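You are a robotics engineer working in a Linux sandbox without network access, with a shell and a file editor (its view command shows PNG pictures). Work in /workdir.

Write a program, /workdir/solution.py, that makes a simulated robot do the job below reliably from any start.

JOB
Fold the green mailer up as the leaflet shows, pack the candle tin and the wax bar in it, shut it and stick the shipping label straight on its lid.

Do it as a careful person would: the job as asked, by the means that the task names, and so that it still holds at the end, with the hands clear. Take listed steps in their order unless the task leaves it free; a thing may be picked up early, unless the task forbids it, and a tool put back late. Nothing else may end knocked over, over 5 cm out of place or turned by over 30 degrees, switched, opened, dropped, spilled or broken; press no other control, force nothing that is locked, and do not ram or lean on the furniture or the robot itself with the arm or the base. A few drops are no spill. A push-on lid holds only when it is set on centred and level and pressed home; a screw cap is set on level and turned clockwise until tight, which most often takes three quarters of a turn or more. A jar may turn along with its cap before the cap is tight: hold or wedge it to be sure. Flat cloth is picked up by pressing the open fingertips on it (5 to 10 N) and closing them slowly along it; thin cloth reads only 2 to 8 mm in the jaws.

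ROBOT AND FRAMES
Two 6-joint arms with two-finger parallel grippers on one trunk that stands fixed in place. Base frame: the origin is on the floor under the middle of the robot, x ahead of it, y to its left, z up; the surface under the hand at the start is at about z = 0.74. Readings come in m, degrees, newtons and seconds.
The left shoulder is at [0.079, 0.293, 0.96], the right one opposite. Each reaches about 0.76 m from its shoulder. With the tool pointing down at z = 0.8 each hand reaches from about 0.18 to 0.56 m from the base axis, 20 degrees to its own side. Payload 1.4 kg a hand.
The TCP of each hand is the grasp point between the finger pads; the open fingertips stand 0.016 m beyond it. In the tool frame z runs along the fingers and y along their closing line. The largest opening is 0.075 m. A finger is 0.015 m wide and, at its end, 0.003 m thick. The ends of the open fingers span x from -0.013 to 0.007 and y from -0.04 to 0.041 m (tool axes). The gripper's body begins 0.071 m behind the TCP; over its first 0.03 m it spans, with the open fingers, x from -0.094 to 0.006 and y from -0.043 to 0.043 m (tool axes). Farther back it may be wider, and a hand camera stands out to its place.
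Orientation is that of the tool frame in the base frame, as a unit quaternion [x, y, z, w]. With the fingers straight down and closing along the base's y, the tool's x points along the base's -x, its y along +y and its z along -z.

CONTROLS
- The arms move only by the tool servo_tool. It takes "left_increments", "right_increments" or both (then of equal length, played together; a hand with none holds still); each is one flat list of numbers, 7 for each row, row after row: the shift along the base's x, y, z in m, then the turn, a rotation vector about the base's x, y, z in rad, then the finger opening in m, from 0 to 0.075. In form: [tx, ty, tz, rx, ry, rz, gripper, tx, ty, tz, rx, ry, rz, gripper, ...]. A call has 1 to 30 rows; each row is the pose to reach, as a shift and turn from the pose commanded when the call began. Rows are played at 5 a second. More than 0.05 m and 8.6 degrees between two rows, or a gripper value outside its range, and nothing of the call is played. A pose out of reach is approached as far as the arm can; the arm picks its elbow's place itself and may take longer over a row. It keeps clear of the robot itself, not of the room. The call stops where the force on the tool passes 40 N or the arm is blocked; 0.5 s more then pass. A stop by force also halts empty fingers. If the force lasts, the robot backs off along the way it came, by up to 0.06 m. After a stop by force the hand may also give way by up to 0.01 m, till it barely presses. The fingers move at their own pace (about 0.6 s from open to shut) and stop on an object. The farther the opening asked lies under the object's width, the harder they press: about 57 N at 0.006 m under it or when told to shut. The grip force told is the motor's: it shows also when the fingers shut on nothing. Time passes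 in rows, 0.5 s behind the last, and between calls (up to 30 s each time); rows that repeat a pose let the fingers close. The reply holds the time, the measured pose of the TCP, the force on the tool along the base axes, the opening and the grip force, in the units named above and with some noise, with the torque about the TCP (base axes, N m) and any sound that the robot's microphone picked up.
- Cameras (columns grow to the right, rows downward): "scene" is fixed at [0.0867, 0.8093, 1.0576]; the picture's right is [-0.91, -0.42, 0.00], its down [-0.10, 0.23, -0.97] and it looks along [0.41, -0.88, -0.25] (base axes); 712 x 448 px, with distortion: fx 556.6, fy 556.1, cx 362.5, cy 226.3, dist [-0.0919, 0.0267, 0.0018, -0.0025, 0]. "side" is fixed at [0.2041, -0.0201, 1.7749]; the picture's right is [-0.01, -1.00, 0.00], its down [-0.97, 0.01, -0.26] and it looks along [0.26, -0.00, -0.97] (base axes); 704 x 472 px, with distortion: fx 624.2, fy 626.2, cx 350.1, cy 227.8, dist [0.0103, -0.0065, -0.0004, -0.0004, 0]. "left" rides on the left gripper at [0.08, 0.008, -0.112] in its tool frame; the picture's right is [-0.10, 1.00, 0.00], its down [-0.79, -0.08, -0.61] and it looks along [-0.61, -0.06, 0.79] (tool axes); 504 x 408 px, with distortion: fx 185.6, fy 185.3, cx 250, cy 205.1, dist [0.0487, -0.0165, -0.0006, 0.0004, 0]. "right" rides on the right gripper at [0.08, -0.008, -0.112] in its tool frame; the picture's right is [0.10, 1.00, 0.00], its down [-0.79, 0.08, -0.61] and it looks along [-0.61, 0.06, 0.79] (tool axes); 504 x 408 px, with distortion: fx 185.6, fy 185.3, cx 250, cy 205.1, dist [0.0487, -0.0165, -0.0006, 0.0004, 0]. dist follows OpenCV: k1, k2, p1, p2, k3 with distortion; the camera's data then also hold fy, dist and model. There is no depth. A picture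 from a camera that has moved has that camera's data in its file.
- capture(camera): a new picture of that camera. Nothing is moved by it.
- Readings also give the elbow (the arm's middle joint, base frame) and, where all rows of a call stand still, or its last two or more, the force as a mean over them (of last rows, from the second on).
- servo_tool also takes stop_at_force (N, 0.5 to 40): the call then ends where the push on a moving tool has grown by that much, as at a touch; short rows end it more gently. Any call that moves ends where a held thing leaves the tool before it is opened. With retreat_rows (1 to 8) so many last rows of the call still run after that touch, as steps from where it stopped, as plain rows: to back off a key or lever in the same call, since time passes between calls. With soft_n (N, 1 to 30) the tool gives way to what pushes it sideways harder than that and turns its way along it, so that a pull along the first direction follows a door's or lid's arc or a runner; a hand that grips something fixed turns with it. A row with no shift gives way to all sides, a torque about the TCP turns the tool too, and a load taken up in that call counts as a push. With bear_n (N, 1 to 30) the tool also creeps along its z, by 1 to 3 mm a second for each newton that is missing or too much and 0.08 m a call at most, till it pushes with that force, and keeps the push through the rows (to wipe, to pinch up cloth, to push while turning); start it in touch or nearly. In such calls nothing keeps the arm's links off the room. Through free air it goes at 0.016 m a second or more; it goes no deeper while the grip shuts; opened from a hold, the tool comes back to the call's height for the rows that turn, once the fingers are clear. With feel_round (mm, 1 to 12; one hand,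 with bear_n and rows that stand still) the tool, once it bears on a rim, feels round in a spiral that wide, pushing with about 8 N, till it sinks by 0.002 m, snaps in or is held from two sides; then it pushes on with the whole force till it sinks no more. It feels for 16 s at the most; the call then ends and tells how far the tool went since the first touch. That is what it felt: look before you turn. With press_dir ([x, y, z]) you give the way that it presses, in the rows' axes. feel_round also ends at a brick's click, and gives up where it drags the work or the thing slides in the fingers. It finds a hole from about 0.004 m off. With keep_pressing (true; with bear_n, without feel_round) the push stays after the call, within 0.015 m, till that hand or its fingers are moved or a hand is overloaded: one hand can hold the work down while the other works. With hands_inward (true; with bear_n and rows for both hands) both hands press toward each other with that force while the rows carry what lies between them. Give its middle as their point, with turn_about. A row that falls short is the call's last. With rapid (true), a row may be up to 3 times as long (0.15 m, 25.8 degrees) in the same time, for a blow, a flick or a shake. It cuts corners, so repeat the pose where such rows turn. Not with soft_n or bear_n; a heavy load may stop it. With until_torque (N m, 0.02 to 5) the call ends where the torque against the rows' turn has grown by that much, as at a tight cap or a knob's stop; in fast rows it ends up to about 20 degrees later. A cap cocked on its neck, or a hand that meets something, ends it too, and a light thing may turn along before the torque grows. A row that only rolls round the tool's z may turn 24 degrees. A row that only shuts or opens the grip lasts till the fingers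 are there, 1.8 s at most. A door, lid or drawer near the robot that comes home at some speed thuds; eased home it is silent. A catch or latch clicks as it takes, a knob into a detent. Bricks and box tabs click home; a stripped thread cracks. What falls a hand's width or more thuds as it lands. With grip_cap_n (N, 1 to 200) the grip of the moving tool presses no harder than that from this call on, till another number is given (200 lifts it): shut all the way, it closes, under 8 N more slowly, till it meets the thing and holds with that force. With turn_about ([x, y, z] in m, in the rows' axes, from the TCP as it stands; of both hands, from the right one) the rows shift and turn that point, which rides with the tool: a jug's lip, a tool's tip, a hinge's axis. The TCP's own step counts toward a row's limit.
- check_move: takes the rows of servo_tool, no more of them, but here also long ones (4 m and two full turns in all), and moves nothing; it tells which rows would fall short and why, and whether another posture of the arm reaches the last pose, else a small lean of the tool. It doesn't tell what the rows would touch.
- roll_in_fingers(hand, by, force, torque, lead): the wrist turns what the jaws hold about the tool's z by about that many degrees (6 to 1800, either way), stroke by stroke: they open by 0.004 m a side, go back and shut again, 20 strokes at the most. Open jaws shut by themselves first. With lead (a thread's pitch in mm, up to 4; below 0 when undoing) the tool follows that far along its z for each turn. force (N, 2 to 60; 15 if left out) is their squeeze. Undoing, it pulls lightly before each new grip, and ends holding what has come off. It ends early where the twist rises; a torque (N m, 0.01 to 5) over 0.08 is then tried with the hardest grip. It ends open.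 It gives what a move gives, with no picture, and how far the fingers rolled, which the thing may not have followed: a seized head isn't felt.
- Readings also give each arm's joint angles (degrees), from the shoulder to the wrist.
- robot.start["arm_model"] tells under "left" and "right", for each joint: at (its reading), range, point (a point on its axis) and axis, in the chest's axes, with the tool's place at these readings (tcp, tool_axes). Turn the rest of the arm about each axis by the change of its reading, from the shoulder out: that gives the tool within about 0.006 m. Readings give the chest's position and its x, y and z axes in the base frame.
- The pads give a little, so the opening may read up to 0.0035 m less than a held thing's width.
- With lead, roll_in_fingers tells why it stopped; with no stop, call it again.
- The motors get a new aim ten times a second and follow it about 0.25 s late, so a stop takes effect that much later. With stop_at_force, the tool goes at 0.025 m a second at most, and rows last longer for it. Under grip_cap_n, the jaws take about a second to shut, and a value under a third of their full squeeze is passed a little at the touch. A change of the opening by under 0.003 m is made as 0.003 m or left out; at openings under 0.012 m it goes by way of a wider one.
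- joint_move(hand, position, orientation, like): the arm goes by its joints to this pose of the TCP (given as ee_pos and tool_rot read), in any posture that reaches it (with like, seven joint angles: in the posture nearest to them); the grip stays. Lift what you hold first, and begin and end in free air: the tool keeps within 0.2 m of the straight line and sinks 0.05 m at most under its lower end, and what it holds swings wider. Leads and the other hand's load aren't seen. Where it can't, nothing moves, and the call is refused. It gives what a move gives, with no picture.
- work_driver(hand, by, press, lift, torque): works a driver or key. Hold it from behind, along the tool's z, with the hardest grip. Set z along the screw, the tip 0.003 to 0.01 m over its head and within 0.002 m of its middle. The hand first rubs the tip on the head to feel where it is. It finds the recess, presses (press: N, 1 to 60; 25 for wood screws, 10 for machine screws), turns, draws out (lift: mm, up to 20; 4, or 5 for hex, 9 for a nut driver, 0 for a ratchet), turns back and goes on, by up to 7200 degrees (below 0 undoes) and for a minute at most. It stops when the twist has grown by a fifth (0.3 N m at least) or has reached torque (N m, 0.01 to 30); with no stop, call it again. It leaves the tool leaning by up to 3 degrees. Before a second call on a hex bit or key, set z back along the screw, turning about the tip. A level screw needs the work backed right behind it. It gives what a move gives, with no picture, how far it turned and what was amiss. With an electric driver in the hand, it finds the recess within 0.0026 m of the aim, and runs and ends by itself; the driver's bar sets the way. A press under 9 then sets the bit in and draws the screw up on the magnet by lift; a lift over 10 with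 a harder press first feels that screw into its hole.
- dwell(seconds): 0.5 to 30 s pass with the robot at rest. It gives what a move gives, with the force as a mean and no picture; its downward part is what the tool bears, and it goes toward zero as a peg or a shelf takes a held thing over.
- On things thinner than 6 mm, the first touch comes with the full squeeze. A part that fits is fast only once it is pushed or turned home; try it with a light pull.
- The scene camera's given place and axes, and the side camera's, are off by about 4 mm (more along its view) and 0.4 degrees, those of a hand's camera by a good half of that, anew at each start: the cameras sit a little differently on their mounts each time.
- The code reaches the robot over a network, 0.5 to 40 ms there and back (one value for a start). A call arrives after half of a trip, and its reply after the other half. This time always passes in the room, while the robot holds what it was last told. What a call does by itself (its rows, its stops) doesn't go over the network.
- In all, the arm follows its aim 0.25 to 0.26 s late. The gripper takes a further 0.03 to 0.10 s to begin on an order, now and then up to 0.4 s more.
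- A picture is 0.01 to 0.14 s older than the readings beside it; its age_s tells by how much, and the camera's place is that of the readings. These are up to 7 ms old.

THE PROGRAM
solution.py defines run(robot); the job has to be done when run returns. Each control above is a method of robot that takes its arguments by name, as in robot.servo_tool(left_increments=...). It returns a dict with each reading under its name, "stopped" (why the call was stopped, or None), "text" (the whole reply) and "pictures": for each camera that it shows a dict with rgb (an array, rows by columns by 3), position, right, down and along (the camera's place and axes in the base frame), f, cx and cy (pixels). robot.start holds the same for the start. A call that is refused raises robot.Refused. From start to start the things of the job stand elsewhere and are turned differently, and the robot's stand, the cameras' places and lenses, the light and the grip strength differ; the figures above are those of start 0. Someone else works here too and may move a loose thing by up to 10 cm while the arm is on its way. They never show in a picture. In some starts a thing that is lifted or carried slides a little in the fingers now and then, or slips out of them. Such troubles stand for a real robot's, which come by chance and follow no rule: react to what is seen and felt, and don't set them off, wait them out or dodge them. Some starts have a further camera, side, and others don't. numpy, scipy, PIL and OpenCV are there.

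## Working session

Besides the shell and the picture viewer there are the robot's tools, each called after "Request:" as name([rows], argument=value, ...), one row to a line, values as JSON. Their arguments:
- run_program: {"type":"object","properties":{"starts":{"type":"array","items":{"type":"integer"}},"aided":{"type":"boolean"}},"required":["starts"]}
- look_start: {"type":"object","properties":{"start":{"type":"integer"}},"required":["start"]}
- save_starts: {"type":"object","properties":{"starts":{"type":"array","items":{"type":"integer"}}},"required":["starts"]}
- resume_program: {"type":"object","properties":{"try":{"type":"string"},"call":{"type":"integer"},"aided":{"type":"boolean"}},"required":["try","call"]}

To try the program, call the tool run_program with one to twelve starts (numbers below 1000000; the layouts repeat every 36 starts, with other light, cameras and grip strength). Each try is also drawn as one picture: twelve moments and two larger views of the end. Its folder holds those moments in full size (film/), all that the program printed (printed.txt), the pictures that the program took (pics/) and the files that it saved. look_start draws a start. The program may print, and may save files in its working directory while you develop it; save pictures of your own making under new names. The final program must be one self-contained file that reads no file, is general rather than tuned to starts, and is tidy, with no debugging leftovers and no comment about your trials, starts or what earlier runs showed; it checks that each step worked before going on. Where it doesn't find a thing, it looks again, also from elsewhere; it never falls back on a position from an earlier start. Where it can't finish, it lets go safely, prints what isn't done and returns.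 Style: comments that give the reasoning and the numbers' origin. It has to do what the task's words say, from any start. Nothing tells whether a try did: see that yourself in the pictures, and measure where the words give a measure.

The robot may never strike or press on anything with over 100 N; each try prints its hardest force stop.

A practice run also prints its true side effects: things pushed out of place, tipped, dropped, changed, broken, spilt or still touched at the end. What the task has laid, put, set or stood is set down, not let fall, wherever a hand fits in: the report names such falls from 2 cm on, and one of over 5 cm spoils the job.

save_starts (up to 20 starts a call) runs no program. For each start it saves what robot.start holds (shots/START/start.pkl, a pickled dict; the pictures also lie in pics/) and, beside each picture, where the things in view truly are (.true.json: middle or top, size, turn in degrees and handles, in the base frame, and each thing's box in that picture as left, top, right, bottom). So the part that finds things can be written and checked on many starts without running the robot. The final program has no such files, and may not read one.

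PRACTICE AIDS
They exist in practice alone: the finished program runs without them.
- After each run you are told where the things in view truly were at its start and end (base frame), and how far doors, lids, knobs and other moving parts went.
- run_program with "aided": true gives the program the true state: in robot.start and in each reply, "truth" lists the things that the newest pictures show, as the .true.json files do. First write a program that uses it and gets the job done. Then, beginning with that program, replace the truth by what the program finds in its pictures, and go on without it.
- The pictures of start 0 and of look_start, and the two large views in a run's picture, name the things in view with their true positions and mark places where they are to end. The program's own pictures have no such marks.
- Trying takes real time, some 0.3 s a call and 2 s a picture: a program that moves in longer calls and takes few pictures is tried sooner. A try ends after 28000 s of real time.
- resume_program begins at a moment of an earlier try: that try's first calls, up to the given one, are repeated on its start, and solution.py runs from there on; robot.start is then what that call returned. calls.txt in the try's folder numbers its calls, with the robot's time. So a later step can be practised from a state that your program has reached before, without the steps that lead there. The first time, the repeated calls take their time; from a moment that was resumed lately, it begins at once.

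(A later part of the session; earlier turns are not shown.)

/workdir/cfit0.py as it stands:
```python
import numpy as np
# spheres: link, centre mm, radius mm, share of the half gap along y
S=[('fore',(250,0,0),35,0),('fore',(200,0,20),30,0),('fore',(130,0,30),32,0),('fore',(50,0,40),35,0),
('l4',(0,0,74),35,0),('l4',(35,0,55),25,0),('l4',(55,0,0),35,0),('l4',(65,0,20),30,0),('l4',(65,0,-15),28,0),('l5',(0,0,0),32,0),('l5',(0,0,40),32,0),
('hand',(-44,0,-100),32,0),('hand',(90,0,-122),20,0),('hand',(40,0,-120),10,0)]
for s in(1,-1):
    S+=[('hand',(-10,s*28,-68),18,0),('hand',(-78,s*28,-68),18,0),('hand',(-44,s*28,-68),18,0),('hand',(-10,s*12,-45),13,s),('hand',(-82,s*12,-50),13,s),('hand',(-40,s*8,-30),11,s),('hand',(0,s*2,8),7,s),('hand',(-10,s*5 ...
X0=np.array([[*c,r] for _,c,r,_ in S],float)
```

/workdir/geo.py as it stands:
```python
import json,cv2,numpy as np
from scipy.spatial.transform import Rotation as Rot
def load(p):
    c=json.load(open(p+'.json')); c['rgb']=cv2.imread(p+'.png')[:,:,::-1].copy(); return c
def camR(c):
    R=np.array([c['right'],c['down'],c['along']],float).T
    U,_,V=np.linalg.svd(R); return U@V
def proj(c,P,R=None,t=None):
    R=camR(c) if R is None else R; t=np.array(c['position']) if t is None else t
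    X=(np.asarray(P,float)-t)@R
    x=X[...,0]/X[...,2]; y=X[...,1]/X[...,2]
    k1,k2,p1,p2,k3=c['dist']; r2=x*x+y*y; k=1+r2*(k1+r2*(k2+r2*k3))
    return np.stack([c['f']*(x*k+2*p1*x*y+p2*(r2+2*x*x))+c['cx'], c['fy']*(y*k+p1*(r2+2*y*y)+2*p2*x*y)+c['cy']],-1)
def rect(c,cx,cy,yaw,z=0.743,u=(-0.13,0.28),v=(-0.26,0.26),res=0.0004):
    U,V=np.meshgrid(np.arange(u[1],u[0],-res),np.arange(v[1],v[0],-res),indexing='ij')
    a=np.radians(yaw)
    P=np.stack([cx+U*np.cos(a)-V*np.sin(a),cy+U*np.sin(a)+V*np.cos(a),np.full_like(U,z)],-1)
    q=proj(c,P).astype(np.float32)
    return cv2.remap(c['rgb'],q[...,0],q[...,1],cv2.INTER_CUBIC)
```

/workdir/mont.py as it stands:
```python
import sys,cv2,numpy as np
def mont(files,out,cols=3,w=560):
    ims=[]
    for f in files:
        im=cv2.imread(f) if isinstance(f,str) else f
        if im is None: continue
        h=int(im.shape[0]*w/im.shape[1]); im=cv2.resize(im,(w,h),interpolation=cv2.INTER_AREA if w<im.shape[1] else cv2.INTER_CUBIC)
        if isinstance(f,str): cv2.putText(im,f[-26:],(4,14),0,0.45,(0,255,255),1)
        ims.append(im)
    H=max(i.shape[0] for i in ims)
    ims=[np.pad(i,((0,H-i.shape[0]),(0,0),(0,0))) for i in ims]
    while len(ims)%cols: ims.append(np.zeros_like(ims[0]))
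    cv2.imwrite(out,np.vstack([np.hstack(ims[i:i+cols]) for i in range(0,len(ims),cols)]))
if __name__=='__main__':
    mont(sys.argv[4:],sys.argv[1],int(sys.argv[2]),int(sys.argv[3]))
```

```bash
cd /workdir; cat src/d_job.py; cat lab.py; cat show.sh; cat solution.py
```

```text
# ------------------------------------------------------------------------------ the job

SHUT = 3  # opening at which the fingers act as one without squeezing each other
LEANING = 68  # the front wall, while the sides are rolled: from 76 on its ears prop the wall tops
CORNER = vec(6, 0, 16)  # of the fingertips, on the side away from their broad backs


class Job(Rig):

    def find_box(self):
        pics = [self.picture(camera) for camera in self.fixed]
        (x, y, yaw), _ = find_blank(pics)
        self.belief.expect("box", (x, y, TABLE, 0, 0, yaw), (8, 8, 0.3, 0.2, 0.2, 3))
        self.belief.fit(pics)
        self.look(L)
        self.look(R)

    def drag(self, goal):
        """Slide the flat blank with a fingertip on each outer wall."""
        def spots(f, z, load=(0, 0, 0)):
            return {h: f.pose((0, SIGN[h] * 125, z), tool(h, 10, 0, 30), SHUT, load=load) for h in SIGN}

        self.move({h: [way] for h, way in spots(self.box(), 45).items()})
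        self.look(L, R)
        f = self.box()
        self.settle(spots(f, 8), 1)
        for hand in SIGN:
            self.press(hand, 8)
        shift, turn = goal.origin - f.origin, goal.yaw - f.yaw
        ways = {}
        for hand in SIGN:
            start, ways[hand] = self.goal[hand], []
            for share in np.linspace(0, 1, 8):
                swing = (rot(share * turn * Z) - np.eye(3)) @ f.v * SIGN[hand] * 125
                way = unit(shift + np.radians(turn) * np.cross(Z, f.v) * SIGN[hand] * 125)
                ways[hand].append(start._replace(place=start.place + share * shift + swing,
                                                 load=start.load + 6 * way))
        self.play(ways, step=8)
        st('drag', L, R)  #dbg
        self.play({h: [self.goal[h]._replace(load=0 * Z)] for h in SIGN})
        self.play({h: [self.goal[h]._replace(place=self.goal[h].place + 35 * Z)] for h in SIGN})
        self.belief.expect("box", (*goal.origin, 0, 0, goal.yaw), (8, 8, 0.3, 0.2, 0.2, 3))
        self.look(L, R, *self.fixed)

    def wall_grip(self, f, wall, floor=0, load=(0, 0, 0), gap=0, hand=None):
        """A hand's hold on the front wall, with wall and floor at these angles to the table."""
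        hand = hand or self.holder
        v, up = self.holds.get(hand, (45 if hand == R else 58, 36))
        point = (vec(46.5, SIGN[hand] * v, HALF_CARD) - 93 * vec(cos(floor), 0, -sin(floor))
                 - up * vec(cos(wall), 0, -sin(wall)))
        return f.pose(point, tool(hand, 38, 90 - wall, 90), gap, CORNER, load)

    def steer(self, *poses):
        """Take the hand that holds the front wall through these (frame, wall, press) poses."""
        self.move({self.holder: [self.wall_grip(f, wall, load=-press * Z) for f, wall, press in poses]})

    def follow(self, *cameras):
        """The box is where the hand holds it; pictures tell the rest."""
        hand = self.holder
        v, up = self.holds[hand]
        across = SIGN[hand] * (self.point(hand, Y) - self.point(hand, 0 * Y))
        yaw, wall = np.degrees(np.arctan2(across[1], across[0])), np.degrees(np.arccos(across[2]))
        origin = self.point(hand, CORNER) - rot(yaw * Z) @ vec(-46.5 - up * cos(wall), SIGN[hand] * v, 0)
        self.belief.expect("front", wall, 2)
        self.belief.loosen("back", 5)
        self.belief.loosen("lid", 1.5)
        self.belief.expect("box", (*origin[:2], TABLE, 0, 0, yaw), (4, 4, 1, 0.8, 0.8, 2))
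        self.look(*cameras)

    def let_go(self, hand):
        del self.holds[hand]
        self.nudge(hand, load=0 * Z, gap=26)
        self.nudge(hand, -55 * self.goal[hand].turn[:, 2])

    def prise_ear(self):
        """Bend the right front ear up by its edge, while the left hand holds the floor down."""
        hold, turn, pad = tool(L, 32, 0, 30), tool(R, 10), vec(0, -15, 16)
        f = self.box()
        self.move({L: [f.pose((0, 25, 30), hold, SHUT)], R: [f.pose((-73, -139, 20), turn, 30, pad)]})
        self.look(L, R, slid=2)
        self.settle({L: self.box().pose((0, 25, 8), hold, SHUT)}, 1)
        self.press(L, 15)
        self.look(R, slid=2)
        f = self.box()
        self.settle({R: f.pose((-73, -136.5, 4), turn, 30, pad)})
        self.press(R, 5, 1)
        start, pull = self.goal[R], self.goal[L]._replace(load=-15 * Z - 7 * f.v)
        self.play({L: [pull._replace(place=pull.place - 19 * f.v)]}, step=3)
        st('pull', R, L)  #dbg

        def edge(angle, push, down=0):
            along = cos(angle) * f.v - sin(angle) * Z
            return start._replace(place=start.place + 42 * (f.v - along), load=push * along - down * Z)

        self.play({R: [edge(0, 17, 6)]}, step=6)
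        st('pre', R, L)  #dbg
        self.play({R: [edge(angle, 17) for angle in (0, 3, 6, 10, 15, 20, 25, 30, 35, 40, 45, 50)]}, step=3)
        st('e50', R, L)  #dbg
        self.nudge(L, 12 * f.v, load=-17 * Z)
        self.play({R: [edge(35, 8), edge(25, 0)]}, step=8)
        self.nudge(R, -18 * f.v + 15 * Z)
        self.belief.expect("right front ear", 17, 8)
        self.look(R, slid=5)
        mark()  #dbg

    def start_front(self):
        """Raise the front wall by its ear until it stays clear of the table."""
        def pad(f, reach, wall=0, gap=24, height=None):
            point = vec(-32, -90 - reach * cos(42), reach * sin(42) if height is None else height)
            return f.pose(vec(-46.5, 0, 0) + rot(wall * Y) @ point, 
                          rot(wall * Y) @ tool(R, 45) @ rot(-(3 + wall / 3) * Y), gap, vec(0, -gap / 2, 16),
                          wall / 8 * vec(sin(wall), 0, cos(wall)))

        f = self.box()
        self.settle({R: pad(f, 70, height=6)})
        self.move({R: [pad(f, 50, height=3.5), pad(f, 25, height=6), pad(f, 18, height=9)]}, step=8)
        st('under', R, L)  #dbg
        self.move({R: [pad(f, 18, gap=6)]})
        self.nudge(R, gap=0)
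        st('grip', R, L)  #dbg
        self.move({R: [pad(f, 18, wall, 0) for wall in (12, 24, 36, 50)]})
        st('w55', R, L)  #dbg
        self.move({R: [pad(f, 18, wall, 0) for wall in (35, 18)]})
        self.nudge(R, gap=20)
        self.nudge(R, -35 * self.goal[R].turn[:, 2])
        st('off', R, L)  #dbg
        self.belief.expect("front", 22, 8)
        self.belief.expect("right front ear", 20, 10)

    def take_front(self, upto):
        """Hook a finger behind the front wall's edge, push the wall up and grip it."""
        turn = tool(R, 38, 10, 90)

        def pad(f, angle, depth, push=0, gap=70):
            along, across = vec(cos(angle), 0, -sin(angle)), vec(sin(angle), 0, cos(angle))
            return f.pose(vec(-46.5, -45, 0) - 63 * along, turn, gap, vec(6, gap / 2, 16 - depth),
                          push * along + (1.5 + angle / 22) * across * (depth > 0))

        angle = self.belief["front"]
        self.move({R: [pad(self.box().shifted(-8, -50), angle, -45), pad(self.box().shifted(-8), angle, -20)]})
        self.look(R, "scene", slid=4)
        mark()  #dbg
        f, angle = self.box(), self.belief["front"]
        if angle < 8:
            raise Trouble("the front wall stayed down")
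        depth = min(63 * sin(angle) - 3, 12)
        self.settle({R: pad(f.shifted(-8), angle, depth)._replace(load=0 * Z)}, 1)
        steps = [(a, depth, 7, 70) for a in (angle, angle + 5, 30, 37, 45) if angle <= a <= 45]
        steps += [(55, 17, 4, 60), (upto - 12, 22, 0, 45), (upto - 4, 26, 0, 28), (upto, 28, 0, 14)]
        self.move({R: [pad(f, max(a, angle), *rest) for a, *rest in steps]}, step=7)
        st('s80', R)  #dbg
        self.move({R: [self.wall_grip(f, upto, gap=4, hand=R)]})
        self.grip_front(R, upto)

    def grip_front(self, hand, wall):
        self.play({hand: [self.goal[hand]._replace(gap=0)]}, grip_cap_n=200)
        st('grip', hand)  #dbg
        _, v, z = self.box().local(self.point(hand, CORNER))
        self.holder, self.holds[hand] = hand, (abs(v), z / sin(wall))

    def raise_front(self):
        self.take_front(80)
        self.nudge(L, load=0 * Z)
        self.nudge(L, 25 * Z + 10 * self.box().v)
        self.follow(L, R, *self.fixed)
        mark()  #dbg

    def raise_back(self):
        """Hold the lid down and carry the floor up and over it."""
        self.steer((Frame(352, self.belief["y"]), 80, 3))
        self.follow(L, *self.fixed)
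        f, hold = self.box(), tool(L, 45, 0, 45)
        self.move({L: [f.pose((155, 50, 30), hold, SHUT)]})
        self.settle({L: f.pose((155, 50, 10), hold, SHUT)}, 1)
        self.press(L, 18)

        def over(floor, pushing=True):
            along, across = vec(cos(floor), 0, -sin(floor)), vec(sin(floor), 0, cos(floor))
            return self.wall_grip(f, 80 + 0.22 * floor, floor, 3 * along + pushing * floor / 13 * across)

        self.move({R: [over(a) for a in (15, 30, 45, 60, 75, 90)]})
        st('b90', R, L)  #dbg
        self.move({R: [over(a) for a in (102, 112)]})
        st('b114', R, L)  #dbg
        self.move({R: [over(a, False) for a in (100, 85, 70, 55)]})
        self.nudge(L, load=0 * Z)
        self.play({L: [self.goal[L]._replace(place=self.goal[L].place + shift)
                       for shift in (15 * Z + 10 * f.v, 60 * Z + 130 * f.v)]})
        st('off', R, L)  #dbg
        self.move({R: [over(a, False) for a in (40, 20)] + [self.wall_grip(f, 80)]})
        self.move({R: [self.wall_grip(f, a, load=(70 - a) / 7 * Z) for a in (92, 104, 117)]})
        st('over', R)  #dbg
        self.move({R: [self.wall_grip(f, a, load=-3 * Z) for a in (104, 90, LEANING)]})
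        st('back', R)  #dbg
        self.belief.expect("back", 49, 8)
        self.belief.loosen("lid", 5)
        self.follow(L, *self.fixed)
        mark()  #dbg

    def fold_ears(self, hand):
        """Push both ears of a side round with one fingertip, far enough for them to stay."""
        s = SIGN[hand]
        for wall, end in (("front", -1), ("back", 1)):
            def behind(ear, reach=27, off=6, force=0, up=0):
                angle = self.belief[wall] + (end > 0) * min(ear / 6, 6)
                hinge, inward = vec(end * cos(angle), 0, sin(angle)), vec(-end * sin(angle), 0, cos(angle))
                along, face = cos(ear) * s * Y + sin(ear) * inward, sin(ear) * s * Y - cos(ear) * inward
                point = vec(end * 46.5, s * 90, up) + (20 if end > 0 else 26) * hinge + reach * along + off * face
                turn = tool(hand, 42, min(25, ear / 2.4)) if end > 0 else tool(hand, 28, max(0, 18 - ear / 5), -60)
                return self.box().pose(point, turn, SHUT, load=-force * face)

            off, up = (26, 9) if end > 0 else (20, 4)
            self.move({hand: [behind(0, 70, 20, up=55)]})
            self.follow(hand, *self.fixed)
            self.track({hand: [behind(0, reach, off, up=up) for reach in (60, 42, 27)]
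                        + [behind(ear, force=1.5) for ear in range(0, 141, 20)]})
            self.move({hand: [behind(90), behind(70, off=14), behind(60, 45, 25, up=50)]})
            self.belief.expect(f"{hand} {wall} ear", 68, 8)
        mark()  #dbg

    def finger(self, f, hand, v, z, lean, gap=SHUT, push=(0, 0)):
        """The tip of the inner finger at this place across a side wall."""
        s = SIGN[hand]
        return f.pose((-5, s * v, z), tool(hand, lean), gap, vec(0, -s * gap / 2, 16), (0, s * push[0], push[1]))

    def raise_outer(self, hand):
        """Lift the box, and set it down with the side flap on a finger."""
        f, holder = self.box(), self.holder
        aside = f.shifted(v=-60 * SIGN[hand], z=115)
        self.move({holder: [self.wall_grip(f.shifted(z=60), 66), self.wall_grip(aside, 66)],
                   hand: [self.finger(f, hand, 205, z, 45) for z in (110, 80)]})
        self.track({holder: [self.wall_grip(g, 66) for g in (aside, f.shifted(z=115))]
                    + [self.wall_grip(f.shifted(z=z), LEANING) for z in (78, 46, 20, 9, 8, 8)],
                    hand: [self.finger(f, hand, *row) for row in (
                        (205, 28, 45), (200, 28, 45), (180, 25, 45), (160, 25, 45), (148, 28, 45),
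                        (137, 38, 45), (120, 48, 42), (101, 54, 38, SHUT, (-1, 0)))]})
        self.press(holder, 6, 2)

    def roll(self, hand, last):
        """Roll the inner wall over the ears."""
        def sweep(*rows):
            self.follow()
            self.track({hand: [self.finger(self.box(), hand, *row) for row in rows]}, step=10)

        mark()  #dbg
        self.turn_front(*((85, 101, 91) if last else (84,)))
        sweep((99, 106, 35), (79, 105, 30, SHUT, (-1, 0)), (63, 97, 22, 46), (51, 82, 16, 62))
        if not last:
            self.turn_front(LEANING)
        sweep((48, 65, 12, 58), (48, 51, 10, 53), (50, 38, 7, 48), (54, 26, 4, 42), (62, 18, 1, 33),
              (72, 17, 0, 23), (79, 22, -1, 18))
        self.latch(hand)

    def turn_front(self, *angles):
        """Turn the front wall about its crease, from where the hand now presses it down."""
        self.follow()
        f, start = self.box(), self.goal[self.holder]
        hinge, ways = start.place + f.at(-46.5, 0, HALF_CARD) - self.point(self.holder, 0 * Z), []
        for angle in angles:
            turn = rot((angle - self.belief["front"]) * f.v)
            ways.append(start._replace(place=hinge + turn @ (start.place - hinge), turn=turn @ start.turn))
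        self.play({self.holder: ways})
        st('turned', self.holder)  #dbg

    def latch(self, hand):
        """Click the inner wall's tab into the floor.

        A firm pinch drags the tab across the floor to its slot.  A light one then lets the pads
        slide, so that they pull the inner wall down beside the outer one.
        """
        clicks = self.clicks
        for _ in range(3):
            for gap, cap in ((0, 16), (14, 16), (0, 6)):
                self.track({hand: [self.finger(self.box(), hand, 90 - gap / 2, 26, -2, gap)]}, grip_cap_n=cap)
                st('pinch', hand)  #dbg
            for _ in range(7):
                if self.clicks == clicks:
                    self.nudge(hand, -2.5 * Z, load=-7 * Z)
                    st('down', hand)  #dbg
            self.nudge(hand, load=0 * Z, gap=18)
            if self.clicks > clicks:
                break
        else:
            raise Trouble(f"the {hand} tab did not click")
        for part, angle in (("outer", 89.5), ("top", 80), ("inner", 99), ("front ear", 89), ("back ear", 89)):
            self.belief.expect(f"{hand} {part}", angle, 1)
        self.nudge(hand, gap=26)
        self.nudge(hand, 75 * Z)
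        mark()  #dbg

    def fold_side(self, hand, place, last=False):
        self.steer((place, LEANING, 3))
        self.follow()
        self.fold_ears(hand)
        self.follow(hand, *self.fixed)
        self.raise_outer(hand)
        self.roll(hand, last)

    def change_hands(self):
        """Pass the front wall from the right hand to the left."""
        def over(height):
            way = self.wall_grip(self.box(), self.belief["front"], gap=26, hand=L)
            return way._replace(place=way.place - height * way.turn[:, 2])

        self.move({L: [self.box().pose((-30, 130, 110), tool(L, 30, 10, 45), 26), over(60)]})
        self.follow(L, *self.fixed)
        self.settle({L: over(0)}, 1)
        self.grip_front(L, self.belief["front"])
        self.let_go(R)
        self.nudge(L, load=-3 * Z)
        self.move({R: [self.box().pose((-70, -150, 110), tool(R, 30, 10, 0), SHUT)]})
        mark()  #dbg
"""development wrapper: builds the sources, logs, keeps pictures"""
import glob,sys,pickle,os,re
for _f in sorted(glob.glob('/workdir/src/*.py')): exec(compile(open(_f).read(),_f,'exec'))
np.set_printoptions(precision=1,suppress=True,linewidth=200)
DRY=False; TRUTH={}; RIG=None
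SH={'green mailer ':'','left':'L','right':'R',' front ear':'fe',' back ear':'be',' inner wall':'in',' outer wall':'out',' wall top':'top',' lid wing':'wing','front wall':'F','back wall':'B','tuck flap':'tuck',' inner':'in',' outer':'out',' top':'top',' wing':'wing','front':'F','back':'B'}
def short(n):
    for k,v in SH.items(): n=n.replace(k,v)
    return n
LONG={short(n):n for n in PANEL}
def ints(a): return '('+' '.join('%.0f'%x for x in a)+')'
LAST={}
def boxof(m): return vec(*(1000*vec(*m['centre'])-[0,0,741.5]),m['tilt'],(m['yaw']+270)%360-180)
def state(rig,now):
    B=rig.belief; o=[]
    for s,n in list(LONG.items())[1:]:
        t=now.get(s,{}).get('now'); e=B[n]
        if t is not None and abs(t-e)>4: o.append('%s=%.0f/%.0f'%(s,e,t)+('?' if B.spread(n)>3 else ''))
    m=now.get('green mailer'); b=B['box']
    return ' '.join(o)+(' box'+ints(b-[0,0,TABLE,0,0,0]) if not m else ' err'+ints([*(b[:3]-[0,0,TABLE]-boxof(m)[:3]),b[3],b[4],b[5]-boxof(m)[4]]))
def tstate(now,force=()):
    o=[]
    for s,t in now.items():
        if 'now' in t and abs(t['now']-LAST.get(s,0))>(1.5 if s not in force else -1): o.append('%s=%.0f'%(s,t['now'])); LAST[s]=t['now']
    m=now.get('green mailer')
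    if m and np.abs(boxof(m)-LAST.get('box',0)).max()>2.1: LAST['box']=boxof(m); o.append(ints(boxof(m)))
    return ' '.join(o)
def line():
    f=sys._getframe()
    while f and ('c_move' in f.f_code.co_filename or 'lab.py' in f.f_code.co_filename or 'dry.py' in f.f_code.co_filename or f.f_code.co_filename=='<string>'): f=f.f_back
    return '%s:%d'%(f.f_code.co_name,f.f_lineno) if f else ''
def overlay(B,pic,name):
    k=2 if pic.camera in SIGN else 3
    im=cv2.resize(pic.rgb[:,:,::-1],None,fx=k,fy=k,interpolation=cv2.INTER_CUBIC); T,S=B.poses()
    pa,pt,_=B.outline(pic); P=np.einsum('nij,nj->ni',T[pa],pt)+S[pa]
    for p in pic.project(P): cv2.circle(im,tuple(int(x) for x in (p+0.5)*k),1,(0,0,255),-1)
    if pic.camera not in SIGN:
        c=(pic.project(B['box'][:3]+50*Z)*k).astype(int); x=np.clip(c[0]-504,0,im.shape[1]-1008); y=np.clip(c[1]-408,0,im.shape[0]-816); im=im[y:y+816,x:x+1008]
    os.makedirs('ov',exist_ok=True); cv2.imwrite('ov/%s.jpg'%name,im)
class Spy:
    def __init__(s,robot): s.r=robot; s.start=robot.start; s.Refused=robot.Refused; s.n=0; s.now={}; s.fresh={}
    def __getattr__(s,name):
        def call(**kw):
            r=getattr(s.r,name)(**kw); s.n+=1
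            if r.get('truth'):
                s.now={short(t['name']):t for t in r['truth']}; TRUTH.update(s.now); s.fresh.update(s.now)
            if name!='capture':
                s.fresh=dict(s.now)
                ex={k:v for k,v in r.items() if not k.startswith(('chest','truth','pictures','text','time','stopped','stops so')) and not k.endswith(('_ee_pos','_tool_rot','force','_torque','_gap','angles','_elbow','z of')) and v}
                if ex: print('  EXTRA',s.n,line(),str(ex)[:170])
                if r['stopped']: print('  STOP',s.n,line(),r['stopped'][17:75].replace('the ',''))
            return r
        return call
_fit=Belief.fit
def fit(self,pics):
    if DRY or not pics: return 999
    before=pickle.dumps((self.x,self.cov,self.posture)); n=_fit(self,pics); s=RIG.robot
    print('  see',s.n,line(),n,state(RIG,s.fresh),tstate(s.fresh))
    for p in pics: overlay(self,p,'%03d_%s'%(s.n,p.camera))
    pickle.dump((before,[(p.camera,p.rgb,p.focal,p.centre,p.read,getattr(p,'joints',None),getattr(p,'strain',None)) for p in pics],dict(s.fresh)),open('ov/%03d.pkl'%s.n,'wb'))
    return n
Belief.fit=fit
def st(tag,*hands,only=None):
    r=RIG; f=r.box(); o=[]
    for h in hands: o.append('%s%s lag%s F%s g%.0f/%.0fN'%(h[0],ints(f.local(r.point(h))),ints(r.goal[h].place-r.read[h][0]),ints(r.force[h]),r.width[h],r.reply[h+'_grip_force']))
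    print(tag,r.robot.n,*o,'|',tstate(r.robot.now))
def snap(*cams):
    """pictures that are only looked at"""
    if DRY: return
    for c in cams or RIG.fixed:
        p=Picture(c,RIG.robot.capture(camera=c)['pictures'][c])
        if c in SIGN: p.joints=joint_axes(c,*RIG.read[c]); p.strain=strain(*p.joints,RIG.read[c][0],RIG.goal[c].load)
        p.turn,p.eye=RIG.belief.camera_pose(p,RIG.belief.x); overlay(RIG.belief,p,'%03d_%s'%(RIG.robot.n,c))
    print('  snap',RIG.robot.n,tstate(RIG.robot.fresh))
def mark():
    """state for resuming after the last call"""
    if not DRY: pickle.dump({k:v for k,v in RIG.__dict__.items() if k not in('robot','reply')},open('mark%03d.pkl'%RIG.robot.n,'wb')); print('MARK',RIG.robot.n)
def begin(robot,resume=None,cls=None):
    global RIG
    cls=cls or globals().get('Job',Rig)
    if not DRY: sys.stdout=open('log.txt','w',buffering=1)
    spy=Spy(robot)
    if resume:
        RIG=cls.__new__(cls); RIG.__dict__.update(pickle.load(open(glob.glob('/workdir/runs/%03d_*/mark%03d.pkl'%resume)[0],'rb'))); RIG.robot=spy; spy.n=resume[1]
        RIG.__dict__.setdefault('trim',{h:np.zeros(6) for h in SIGN})
        if DRY: robot.st={h:(RIG.aim[h][0]/1000,RIG.aim[h][1],RIG.aim[h][2]/1000) for h in SIGN}
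    else: RIG=cls(spy)
    return RIG
VERB=set()
def tline(*hands):
    r=RIG; f=r.box(); who=line()
    if not DRY and who.split(':')[0] in VERB: print(' t',r.robot.n,*['%s%s F%s'%(h[0],ints(f.local(r.point(h))),ints(r.force[h])) for h in hands],tstate(r.robot.now))
#!/bin/bash
# show.sh ncols pattern... : log of the newest run, and a montage of its overlays
cd /workdir; R=${RUN:-$(./last.sh)}; echo $R; [ -z "$NOLOG" ] && { cat $R/log.txt | tail -${TAIL:-200}; grep -A12 Traceback $R/printed.txt | tail -3; }
N=$1; shift; F=""; for p in "$@"; do F="$F $(ls $R/ov/*$p*.jpg)"; done; [ -n "$F" ] && python3 mont.py v/a.png $N $((${W:-1500}/$N)) $F; true
import sys; sys.path.insert(0,'/workdir')
from lab import *
VERB.update(['raise_outer','sweep'])
def run(robot):
    r=begin(robot,(67,108))
    try:
        r.fold_side(L,Frame(390,15)); r.change_hands(); r.fold_side(R,Frame(380,135),True)
    except Trouble as e: print(e)
```

```bash
cd /workdir; cat src/b_see.py
```

```text
# ------------------------------------------------------------------------------ seeing

class Picture:
    """An undistorted picture with its camera, and which of its pixels are card or background."""

    def __init__(self, camera, data):
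        self.camera = camera
        self.focal = vec(data["f"], data.get("fy", data["f"]))
        self.centre = vec(data["cx"], data["cy"])
        lens = np.vstack([np.c_[np.diag(self.focal), self.centre], Z])
        self.rgb = cv2.undistort(np.ascontiguousarray(data["rgb"]), lens,
                                 vec(*data.get("dist", [0] * 5)))
        axes = np.array([data["right"], data["down"], data["along"]], float).T
        self.read = Rotation.from_matrix(axes).as_matrix(), 1000 * vec(*data["position"])
        self.turn, self.eye = self.read
        smooth = cv2.GaussianBlur(self.rgb.astype(np.float32), (0, 0), 0.6)
        self.bright = smooth.mean(-1)
        # The card scores about +0.3 and the table -0.25; the black hands could hide either.
        self.green = (smooth[..., 1] - smooth[..., 0]) / (self.bright + 10)
        self.card = self.green > 0.13
        self.bare = (self.green < -0.15) | ((self.green < 0.02) & (self.bright > 90))
        self.bare &= self.bright > 22

    def project(self, points, pose=None):
        turn, eye = pose or (self.turn, self.eye)
        local = (points - eye) @ turn
        return local[..., :2] / np.maximum(local[..., 2:], 1e-3) * self.focal + self.centre

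    def rays(self, pixels):
        flat = (pixels - self.centre) / self.focal
        return np.concatenate([flat, np.ones_like(flat[..., :1])], -1) @ self.turn.T

    def on_plane(self, pixels, height):
        rays = self.rays(pixels)
        return self.eye + rays * (height - self.eye[2]) / rays[..., 2:]

    @staticmethod
    def sample(image, pixels):
        return map_coordinates(image.astype(np.float32), [pixels[..., 1], pixels[..., 0]], order=1)


class Belief:
    """Kalman filter over the arms' errors, the cameras' errors and the pose and creases of the box.

    The tool lies up to 12 mm and 6 degrees from where it is read.  Most of that is a constant
    offset of each joint and a shift of the whole arm, which nearly cancel at the fingertips in the
    rest posture; the rest ("play") changes with the posture.  All are learnt by fitting the
    outline of the card, which is known to a fraction of a mm, in every picture.
    """
    OFFSET = vec(0.8, 0.8, 1.2, 2.5, 2.5, 2.5)
    PLAY = vec(0.15, 0.2, 0.25, 0.5, 0.5, 0.5)
    MOUNT = vec(1.2, 1.2, 3, 0.2, 0.2, 0.2)
    GIVE = 0.2  # the gears give by this share of the motors' lag, which no reading shows
    STAND = vec(4, 4, 7, 0.35, 0.35, 0.35)

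    def __init__(self, rest):
        spreads = {"box": vec(8, 8, 0.3, 0.2, 0.2, 3), "creases": np.full(len(PANELS) - 1, 0.3),
                   "scene": self.STAND, "side": self.STAND}
        for hand in SIGN:
            spreads.update({hand: self.MOUNT, hand + " offset": self.OFFSET, hand + " play": self.PLAY,
                            hand + " shift": vec(5, 5, 5)})
        ends = np.cumsum([len(s) for s in spreads.values()])
        self.at = {name: np.arange(end - len(s), end) for (name, s), end in zip(spreads.items(), ends)}
        self.at.update(zip(list(PANEL)[1:], self.at["creases"]))
        self.at.update(zip(("x", "y", "z", "roll", "pitch", "yaw"), self.at["box"]))
        self.x = np.zeros(ends[-1])
        self.cov = np.diag(np.concatenate(list(spreads.values())) ** 2)
        for hand, (place, turn) in rest.items():
            axes, points = joint_axes(hand, place, turn)
            tie = np.eye(len(self.x))
            tie[np.ix_(self.at[hand + " shift"], self.at[hand + " offset"])] = (
                np.radians(np.cross(axes, points - place)).T)
            self.cov = tie @ self.cov @ tie.T
        self.x[self.at["z"]] = TABLE
        self.posture = {hand: np.zeros((6, 3)) for hand in SIGN}

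    def __getitem__(self, name):
        return self.x[self.at[name]]

    def spread(self, name):
        return np.sqrt(np.diag(self.cov))[self.at[name]]

    def expect(self, name, value, spread):
        """Forget what was known of these values; this is what they should be now."""
        at = self.at[name]
        self.x[at] = value
        self.cov[at, :] = self.cov[:, at] = 0
        self.cov[at, at] = np.square(spread)

    def loosen(self, name, spread):
        self.cov[self.at[name], self.at[name]] += np.square(spread)

    def kept(self, hand, axes):
        """Share of the play last seen that still holds in another posture."""
        return 0.9 * np.exp(-np.sum((axes - self.posture[hand]) ** 2))

    def true_pose(self, hand, place, turn, load):
        axes, points = joint_axes(hand, place, turn)
        errors = self[hand + " offset"] + self.kept(hand, axes) * self[hand + " play"]
        errors -= self.GIVE * strain(axes, points, place + turn @ TIP, load)
        extra, shift = bent(axes, points, errors)
        return extra @ place + shift + self[hand + " shift"], extra @ turn

    def read_pose(self, hand, place, turn, load):
        """What the arm has to read for its tool to be truly at this pose."""
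        aim, aim_turn = place, turn
        for _ in range(3):
            got, got_turn = self.true_pose(hand, aim, aim_turn, load)
            aim_turn = turn @ got_turn.T @ aim_turn
            aim = aim + place - got
        return aim, aim_turn

    def poses(self, x=None):
        x = self.x if x is None else x
        return panel_poses(x[self.at["box"]], x[self.at["creases"]])

    def camera_pose(self, pic, x):
        turn, eye = pic.read
        mount = x[self.at[pic.camera]]
        turn, eye = turn @ rot(mount[3:]), eye + turn @ mount[:3]
        if pic.camera in SIGN:
            errors = x[self.at[pic.camera + " offset"]] + x[self.at[pic.camera + " play"]]
            extra, shift = bent(*pic.joints, errors - self.GIVE * pic.strain)
            turn, eye = extra @ turn, extra @ eye + shift + x[self.at[pic.camera + " shift"]]
        return turn, eye

    def take_in(self, pic, place=None, turn=None, load=None):
        """Give a new picture its camera's pose; a hand's picture comes with the tool's reading."""
        if pic.camera in SIGN:
            pic.joints = joint_axes(pic.camera, place, turn)
            pic.strain = strain(*pic.joints, place + turn @ TIP, load)
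            kept, at = self.kept(pic.camera, pic.joints[0]), self.at[pic.camera + " play"]
            self.x[at] *= kept
            self.cov[at, :] *= kept
            self.cov[:, at] *= kept
            self.loosen(pic.camera + " play", self.PLAY * np.sqrt(1 - kept ** 2))
            self.posture[pic.camera] = pic.joints[0]
        pic.turn, pic.eye = self.camera_pose(pic, self.x)

    def outline(self, pic):
        """Border points that should stand against the background, with their outward normals."""
        turns, shifts = poses = self.poses()
        turns, shifts = turns[RIM_PANEL], shifts[RIM_PANEL]
        points = np.einsum("nij,nj->ni", turns, RIM) + shifts
        out, up = np.einsum("nij,nj->ni", turns, RIM_OUT), turns[:, :, 2]
        pixels = pic.project(points)
        along = unit(pic.project(points + np.cross(up, out)) - pixels + 1e-9)
        normals = along[:, ::-1] * vec(1, -1)
        normals *= np.sign(np.sum((pic.project(points + out) - pixels) * normals, 1))[:, None]
        # The cut edges are brown like the table, so the green ends with the face that is seen.
        face = np.sign(np.sum((pic.eye - points) * up, 1))[:, None]
        pixels = pic.project(points + face * up * HALF_CARD)
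        good = np.all((pixels > 4) & (pixels < vec(*pic.card.shape[::-1]) - 5), 1)
        good &= np.abs(np.sum(unit(pic.eye - points) * up, 1)) > 0.15
        good &= (face[:, 0] > 0) | (points[:, 2] > self["z"] + 6)  # a wall's foot is lost in shadow
        cut = np.sum((pic.project(points - face * up * HALF_CARD) - pixels) * normals, 1).clip(0)
        for beyond in (1.5, 4):
            rays = pic.rays(pixels + (cut[:, None] + beyond) * normals)
            good[good] = ~meets_card(pic.eye, rays[good], poses)
        return RIM_PANEL[good], (RIM + face * Z * HALF_CARD)[good], normals[good]

    def slopes(self, pic, panels, points, normals):
        """Pixels of these points, and how far they move along their normals with each value."""
        def pixels(x, poses=None, pose=None):
            turns, shifts = poses or self.poses(x)
            world = np.einsum("nij,nj->ni", turns[panels], points) + shifts[panels]
            return pic.project(world, pose or self.camera_pose(pic, x))

        now, poses = pixels(self.x), self.poses()
        slopes = np.zeros((len(points), len(self.x)))
        for name, at in self.at.items():
            if np.ndim(at) and (name in ("box", "creases") or name.split()[0] == pic.camera):
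                for i in at:
                    x = self.x.copy()
                    x[i] += 0.05
                    moved = pixels(x, poses if name.split()[0] == pic.camera else None)
                    slopes[:, i] = np.sum((moved - now) * normals, 1) / 0.05
        return now, slopes

    @staticmethod
    def edges(pic, pixels, normals, reach):
        """Distance along each normal to the nearest step from card to background, or nan."""
        steps = np.arange(-reach.max() - 2, reach.max() + 2.1, 0.5)
        line = pixels[:, None] + steps[:, None] * normals[:, None]
        green, bare = pic.sample(pic.green, line), pic.sample(pic.bare, line) > 0.9
        windows = np.lib.stride_tricks.sliding_window_view(green, 9, axis=1)
        drop = windows[..., 0] - windows[..., -1]
        good = (windows[..., 0] > 0.13) & bare[:, 8:] & (np.abs(steps[4:-4]) <= reach[:, None])
        score = np.where(good, drop * (1 - 0.3 * np.abs(steps[4:-4]) / reach[:, None]), 0)
        best, rows = score.argmax(1), np.arange(len(pixels))
        window = windows[rows, best]
        share = np.clip((window - window[:, -1:]) / (drop[rows, best, None] + 1e-9), 0, 1)
        return np.where(score.max(1) > 0.12, steps[best] + 0.5 * share.sum(1) - 0.25, np.nan)

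    def fit(self, pics):
        """Fit everything to the card's outline in these pictures, coarse to fine.

        Returns the number of outline points that were found where the result has them.
        """
        prior, weight = self.x.copy(), np.linalg.inv(self.cov)
        total, gaps = weight, np.zeros(0)
        for reach in (26, 18, 12, 8, 5, 3, 3):
            rows, gaps = [np.zeros((0, len(prior)))], [[]]
            for pic in pics:
                panels, points, normals = self.outline(pic)
                if len(points):
                    pixels, slopes = self.slopes(pic, panels, points, normals)
                    likely = 3 + 3 * np.sqrt(np.sum(slopes @ self.cov * slopes, 1))
                    found = self.edges(pic, pixels, normals, np.minimum(likely, reach))
                    rows.append(slopes[np.isfinite(found)])
                    gaps.append(found[np.isfinite(found)])
            rows, gaps, step = np.vstack(rows), np.concatenate(gaps), np.zeros(len(prior))
            for _ in range(4):
                # Neighbours share their errors, so each point counts as good to 1.5 px only.
                trust = 1 / 1.5 ** 2 / (1 + ((gaps - rows @ step) / (reach / 4)) ** 2)
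                total = weight + rows.T * trust @ rows
                step = np.linalg.solve(total, rows.T * trust @ gaps + weight @ (prior - self.x))
            self.x += step
            for pic in pics:
                pic.turn, pic.eye = self.camera_pose(pic, self.x)
        self.cov = np.linalg.inv(total)
        return int(np.sum(np.abs(gaps) < 1.5))

    def misfit(self, pics, x=None):
        """Area, in mm squared, where the pictures and this state of the box disagree."""
        poses, area = self.poses(x), 0
        for pic in pics:
            size = np.linalg.norm(self["box"][:3] - pic.eye) / pic.focal[0]
            stride = max(1, round(3.5 / size))
            card, bare = pic.card[::stride, ::stride], pic.bare[::stride, ::stride]
            rays = pic.rays(stride * np.argwhere(card | bare)[:, ::-1])
            near = np.linalg.norm(np.cross(unit(rays), self["box"][:3] - pic.eye), axis=1) < 270
            wrong = meets_card(pic.eye, rays[near], poses) != card[card | bare][near]
            area += wrong.sum() * (stride * size) ** 2
        return area

    def choose(self, pics, names, options, spread):
        """Take the one of these values that explains the pictures best."""
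        def misfit(option):
            x = self.x.copy()
            x[[self.at[name] for name in names]] = option
            return self.misfit(pics, x)

        best = min(options, key=misfit)
        for name, value in zip(names, np.atleast_1d(best)):
            self.expect(name, value, spread)


MAP_CELL = 4.0
MAP_X, MAP_Y = np.arange(-100, 1000, MAP_CELL), np.arange(-700, 800, MAP_CELL)


def from_above(pic, image, height=TABLE):
    """An image of this picture laid on a level plane, on the grid MAP_X by MAP_Y."""
    grid = np.stack(np.meshgrid(MAP_X, MAP_Y, [height], indexing="ij"), -1)[:, :, 0]
    return pic.sample(image, pic.project(grid))


def find_blank(pics):
    """(x, y, yaw) where the flat blank fits the pictures best, and the share of it that was seen."""
    votes = sum(from_above(pic, pic.card * 1.0 - pic.bare) for pic in pics).clip(-1, 1)
    shape = cv2.resize((CHART >= 0).astype(np.float32), None, fx=1 / MAP_CELL, fy=1 / MAP_CELL,
                       interpolation=cv2.INTER_AREA)
    shape, middle = np.pad(shape, 8), len(shape) / 2 + 7.5
    best = (-1, None)
    for yaw in range(-180, 180, 3):
        turned = cv2.warpAffine(shape, cv2.getRotationMatrix2D((middle, middle), yaw, 1), shape.shape)
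        score = cv2.matchTemplate(votes, turned, cv2.TM_CCORR) / shape.sum()
        i, j = np.unravel_index(score.argmax(), score.shape)
        place = vec(MAP_X[i], MAP_Y[j]) + middle * MAP_CELL
        best = max(best, (score[i, j], (*place, yaw)), key=lambda b: b[0])
    return best[1], best[0]
```

```bash
cd /workdir; cat dry.py; cat laymap.py; cat replay.py; ls shots | head -50 | tr '\n' ' '; ls runs | tail -5
```

```text
"""dry run: follows the commands exactly and reports reach and collision margins"""
import sys,pickle,numpy as np,kin
from scipy.spatial.transform import Rotation as Rot
S,X=pickle.load(open('/workdir/spheres.pkl','rb'))
X=X.copy(); X[:,3]=np.maximum(X[:,3],[12 if s[0]=='hand' and abs(s[1][2])>40 else 0 for s in S])
def spheres(h,p,R,g):
    q,F,m=kin.ik(h,p,R)
    return np.array([F[l][0]+F[l][1]@(c[:3]/1000+[0,sh*g/2,0]) for (l,_,_,sh),c in zip(S,X)]),q,m
RAD=X[:,3]/1000
from cfit0 import X0
def margins(st):
    a,qa,ma=spheres('left',*st['left']); b,qb,mb=spheres('right',*st['right'])
    arm=(np.linalg.norm(a[:,None]-b,axis=-1)-RAD[:,None]-RAD).min()*1000
    r0=X0[:,3]/1000
    body=[(np.maximum(c[:,0]-r0-0.152,c[:,2]-r0-0.9)).min()*1000 for c in(a,b)]
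    PL=np.array([[x,y,-70] for x in(-20,-90) for y in(-78,78)])/1000
    HW=np.array([[x,y,-52] for x in(6,-94) for y in(-43,43)]+[[100,0,-122]])/1000; tab=[]
    for i,h in enumerate(('left','right')):
        c=st[h][0]+PL@st[h][1].T; body[i]=min(body[i],np.maximum(c[:,0]-0.152,c[:,2]-0.92).min()*1000)
        tab.append((st[h][0]+HW@st[h][1].T)[:,2].min()*1000-745)
    return dict(jl=ma,jr=mb,arm=arm,bl=body[0],br=body[1],tl=tab[0],tr=tab[1]),qa,qb
class Fake:
    class Refused(Exception): pass
    def __init__(s,n):
        s.start=pickle.load(open(f'/workdir/shots/{n}/start.pkl','rb')); s.n=0
        s.st={h:(np.array(s.start[h+'_ee_pos']),Rot.from_quat(s.start[h+'_tool_rot']).as_matrix(),0.075) for h in('left','right')}
    def rep(s):
        r=dict(s.start); r['stopped']=None
        for h,(p,R,g) in s.st.items():
            r[h+'_ee_pos']=list(p); r[h+'_tool_rot']=Rot.from_matrix(R).as_quat(); r[h+'_finger_gap']=max(g,0.0025); r[h+'_force']=[0,0,30 if (p+R[:,2]*0.016)[2]-abs(R[2,1])*g/2<0.746 else 0]
        r.pop('arm_model'); r['heard']='click'; return r
    def servo_tool(s,**kw):
        s.n+=1; st0=dict(s.st); worst={}
        rows={h:np.reshape(kw[h+'_increments'],(-1,7)) for h in s.st if h+'_increments' in kw}
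        for i in range(len(next(iter(rows.values())))):
            for h,r in rows.items(): s.st[h]=(st0[h][0]+r[i,:3],Rot.from_rotvec(r[i,3:6]).as_matrix()@st0[h][1],r[i,6])
            m,qa,qb=margins(s.st)
            for k,v in m.items():
                if v<4 and v<worst.get(k,(9,))[0]: worst[k]=(round(v),i,(qa if k=='jl' else qb).round().tolist() if k[0]=='j' else '')
        if worst and (lab.line(),set(worst))!=getattr(s,'was',0): print('DRY',lab.line(),worst,file=sys.stderr); s.was=(lab.line(),set(worst))
        return s.rep()
    def dwell(s,**kw): return s.rep()
    def capture(s,camera): return s.rep()
if __name__=='__main__':
    import os,io,lab; lab.DRY=True; lab.Belief.choose=lambda *a,**k:None
    f=Fake(int(sys.argv[1])); import solution; os.chdir('/tmp'); sys.stdout=io.StringIO(); solution.run(f); print('calls',f.n,file=sys.stderr)
import json,glob,numpy as np,cv2
from geo import *
def truth(s):
    T={}
    for f in glob.glob(f'shots/{s}/pics/000_*.true.json'):
        d=json.load(open(f))
        for t in (d if isinstance(d,list) else d.get('things',d)): T[t['name']]=t
    return T
if __name__=='__main__':
  for s in range(36):
    T=truth(s); o=[]
    for n in('green mailer','candle tin','wax bar','shipping label'):
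        t=T.get(n); o.append('%4.0f %4.0f %4.0f'%(1000*t['centre'][0],1000*t['centre'][1],(t['yaw']+(90 if n[0]=='g' else 0)+180)%360-180) if t else '   -    -    -')
    print('%2d'%s,' | '.join(o),len(glob.glob(f'shots/{s}/pics/000_side.png')))
import pickle,glob,lab,sys,os
from lab import *
def load(f):
    before,P,T=pickle.load(open(f,'rb')); pics=[]
    for cam,rgb,foc,cen,read,joints,strn in P:
        p=Picture(cam,dict(f=foc[0],fy=foc[1],cx=cen[0],cy=cen[1],rgb=rgb,right=read[0][:,0],down=read[0][:,1],along=read[0][:,2],position=read[1]/1000)); p.joints=joints; p.strain=strn; pics.append(p)
    B=Belief({}); x,cov,B.posture=pickle.loads(before)
    keep=np.arange(len(B.x))
    if len(x)<len(B.x): keep=np.setdiff1d(keep,np.r_[B.at['left shift'],B.at['right shift']])
    B.x[keep]=x; B.cov[np.ix_(keep,keep)]=cov
    return B,pics,T
def chain(spec):
    o=[];lo=-1
    for run,hi in spec:
        o+=[f for f in sorted(glob.glob('/workdir/runs/%03d_*/ov/*.pkl'%run)) if lo<int(f[-7:-4])<=hi]; lo=hi
    return o
def settruth(B,B0,T):
    m=T.get('green mailer')
    if not m or m['tilt']>0: return False
    B.expect('box',(1000*m['centre'][0],1000*m['centre'][1],TABLE,0,0,m['yaw']+90),(.4,.4,.2,.15,.15,.3))
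    for s,n in list(LONG.items())[1:]:
        if s in T: B.expect(n,T[s]['now'],.1)
        else: B.expect(n,B0[n],max(B0.spread(n),3 if abs(B0[n])>3 else 1))
    return True
if __name__=='__main__':
  for f in chain([(38,29),(43,59),(46,74),(47,89),(57,114),(59,142),(60,156),(63,300)]):
    B0,pics,T=load(f)
    for p in pics:
        B=Belief({})
        if not settruth(B,B0,T): continue
        if p.camera not in SIGN:
            p.turn,p.eye=B.camera_pose(p,B.x); n=lab._fit(B,[p]); print(f[14:17],f[-7:-4],p.camera,n,B[p.camera][:3],B[p.camera][3:].round(2)*10,'B %.1f lid %.1f tuck %.1f'%(B['back'],B['lid'],B['tuck']))
0 1 10 11 12 13 14 15 16 17 18 19 2 20 21 22 23 24 25 26 27 28 29 3 30 31 32 33 34 35 4 5 6 7 8 9 064_start26
065_start26
066_start26
067_start26
068_start26
```

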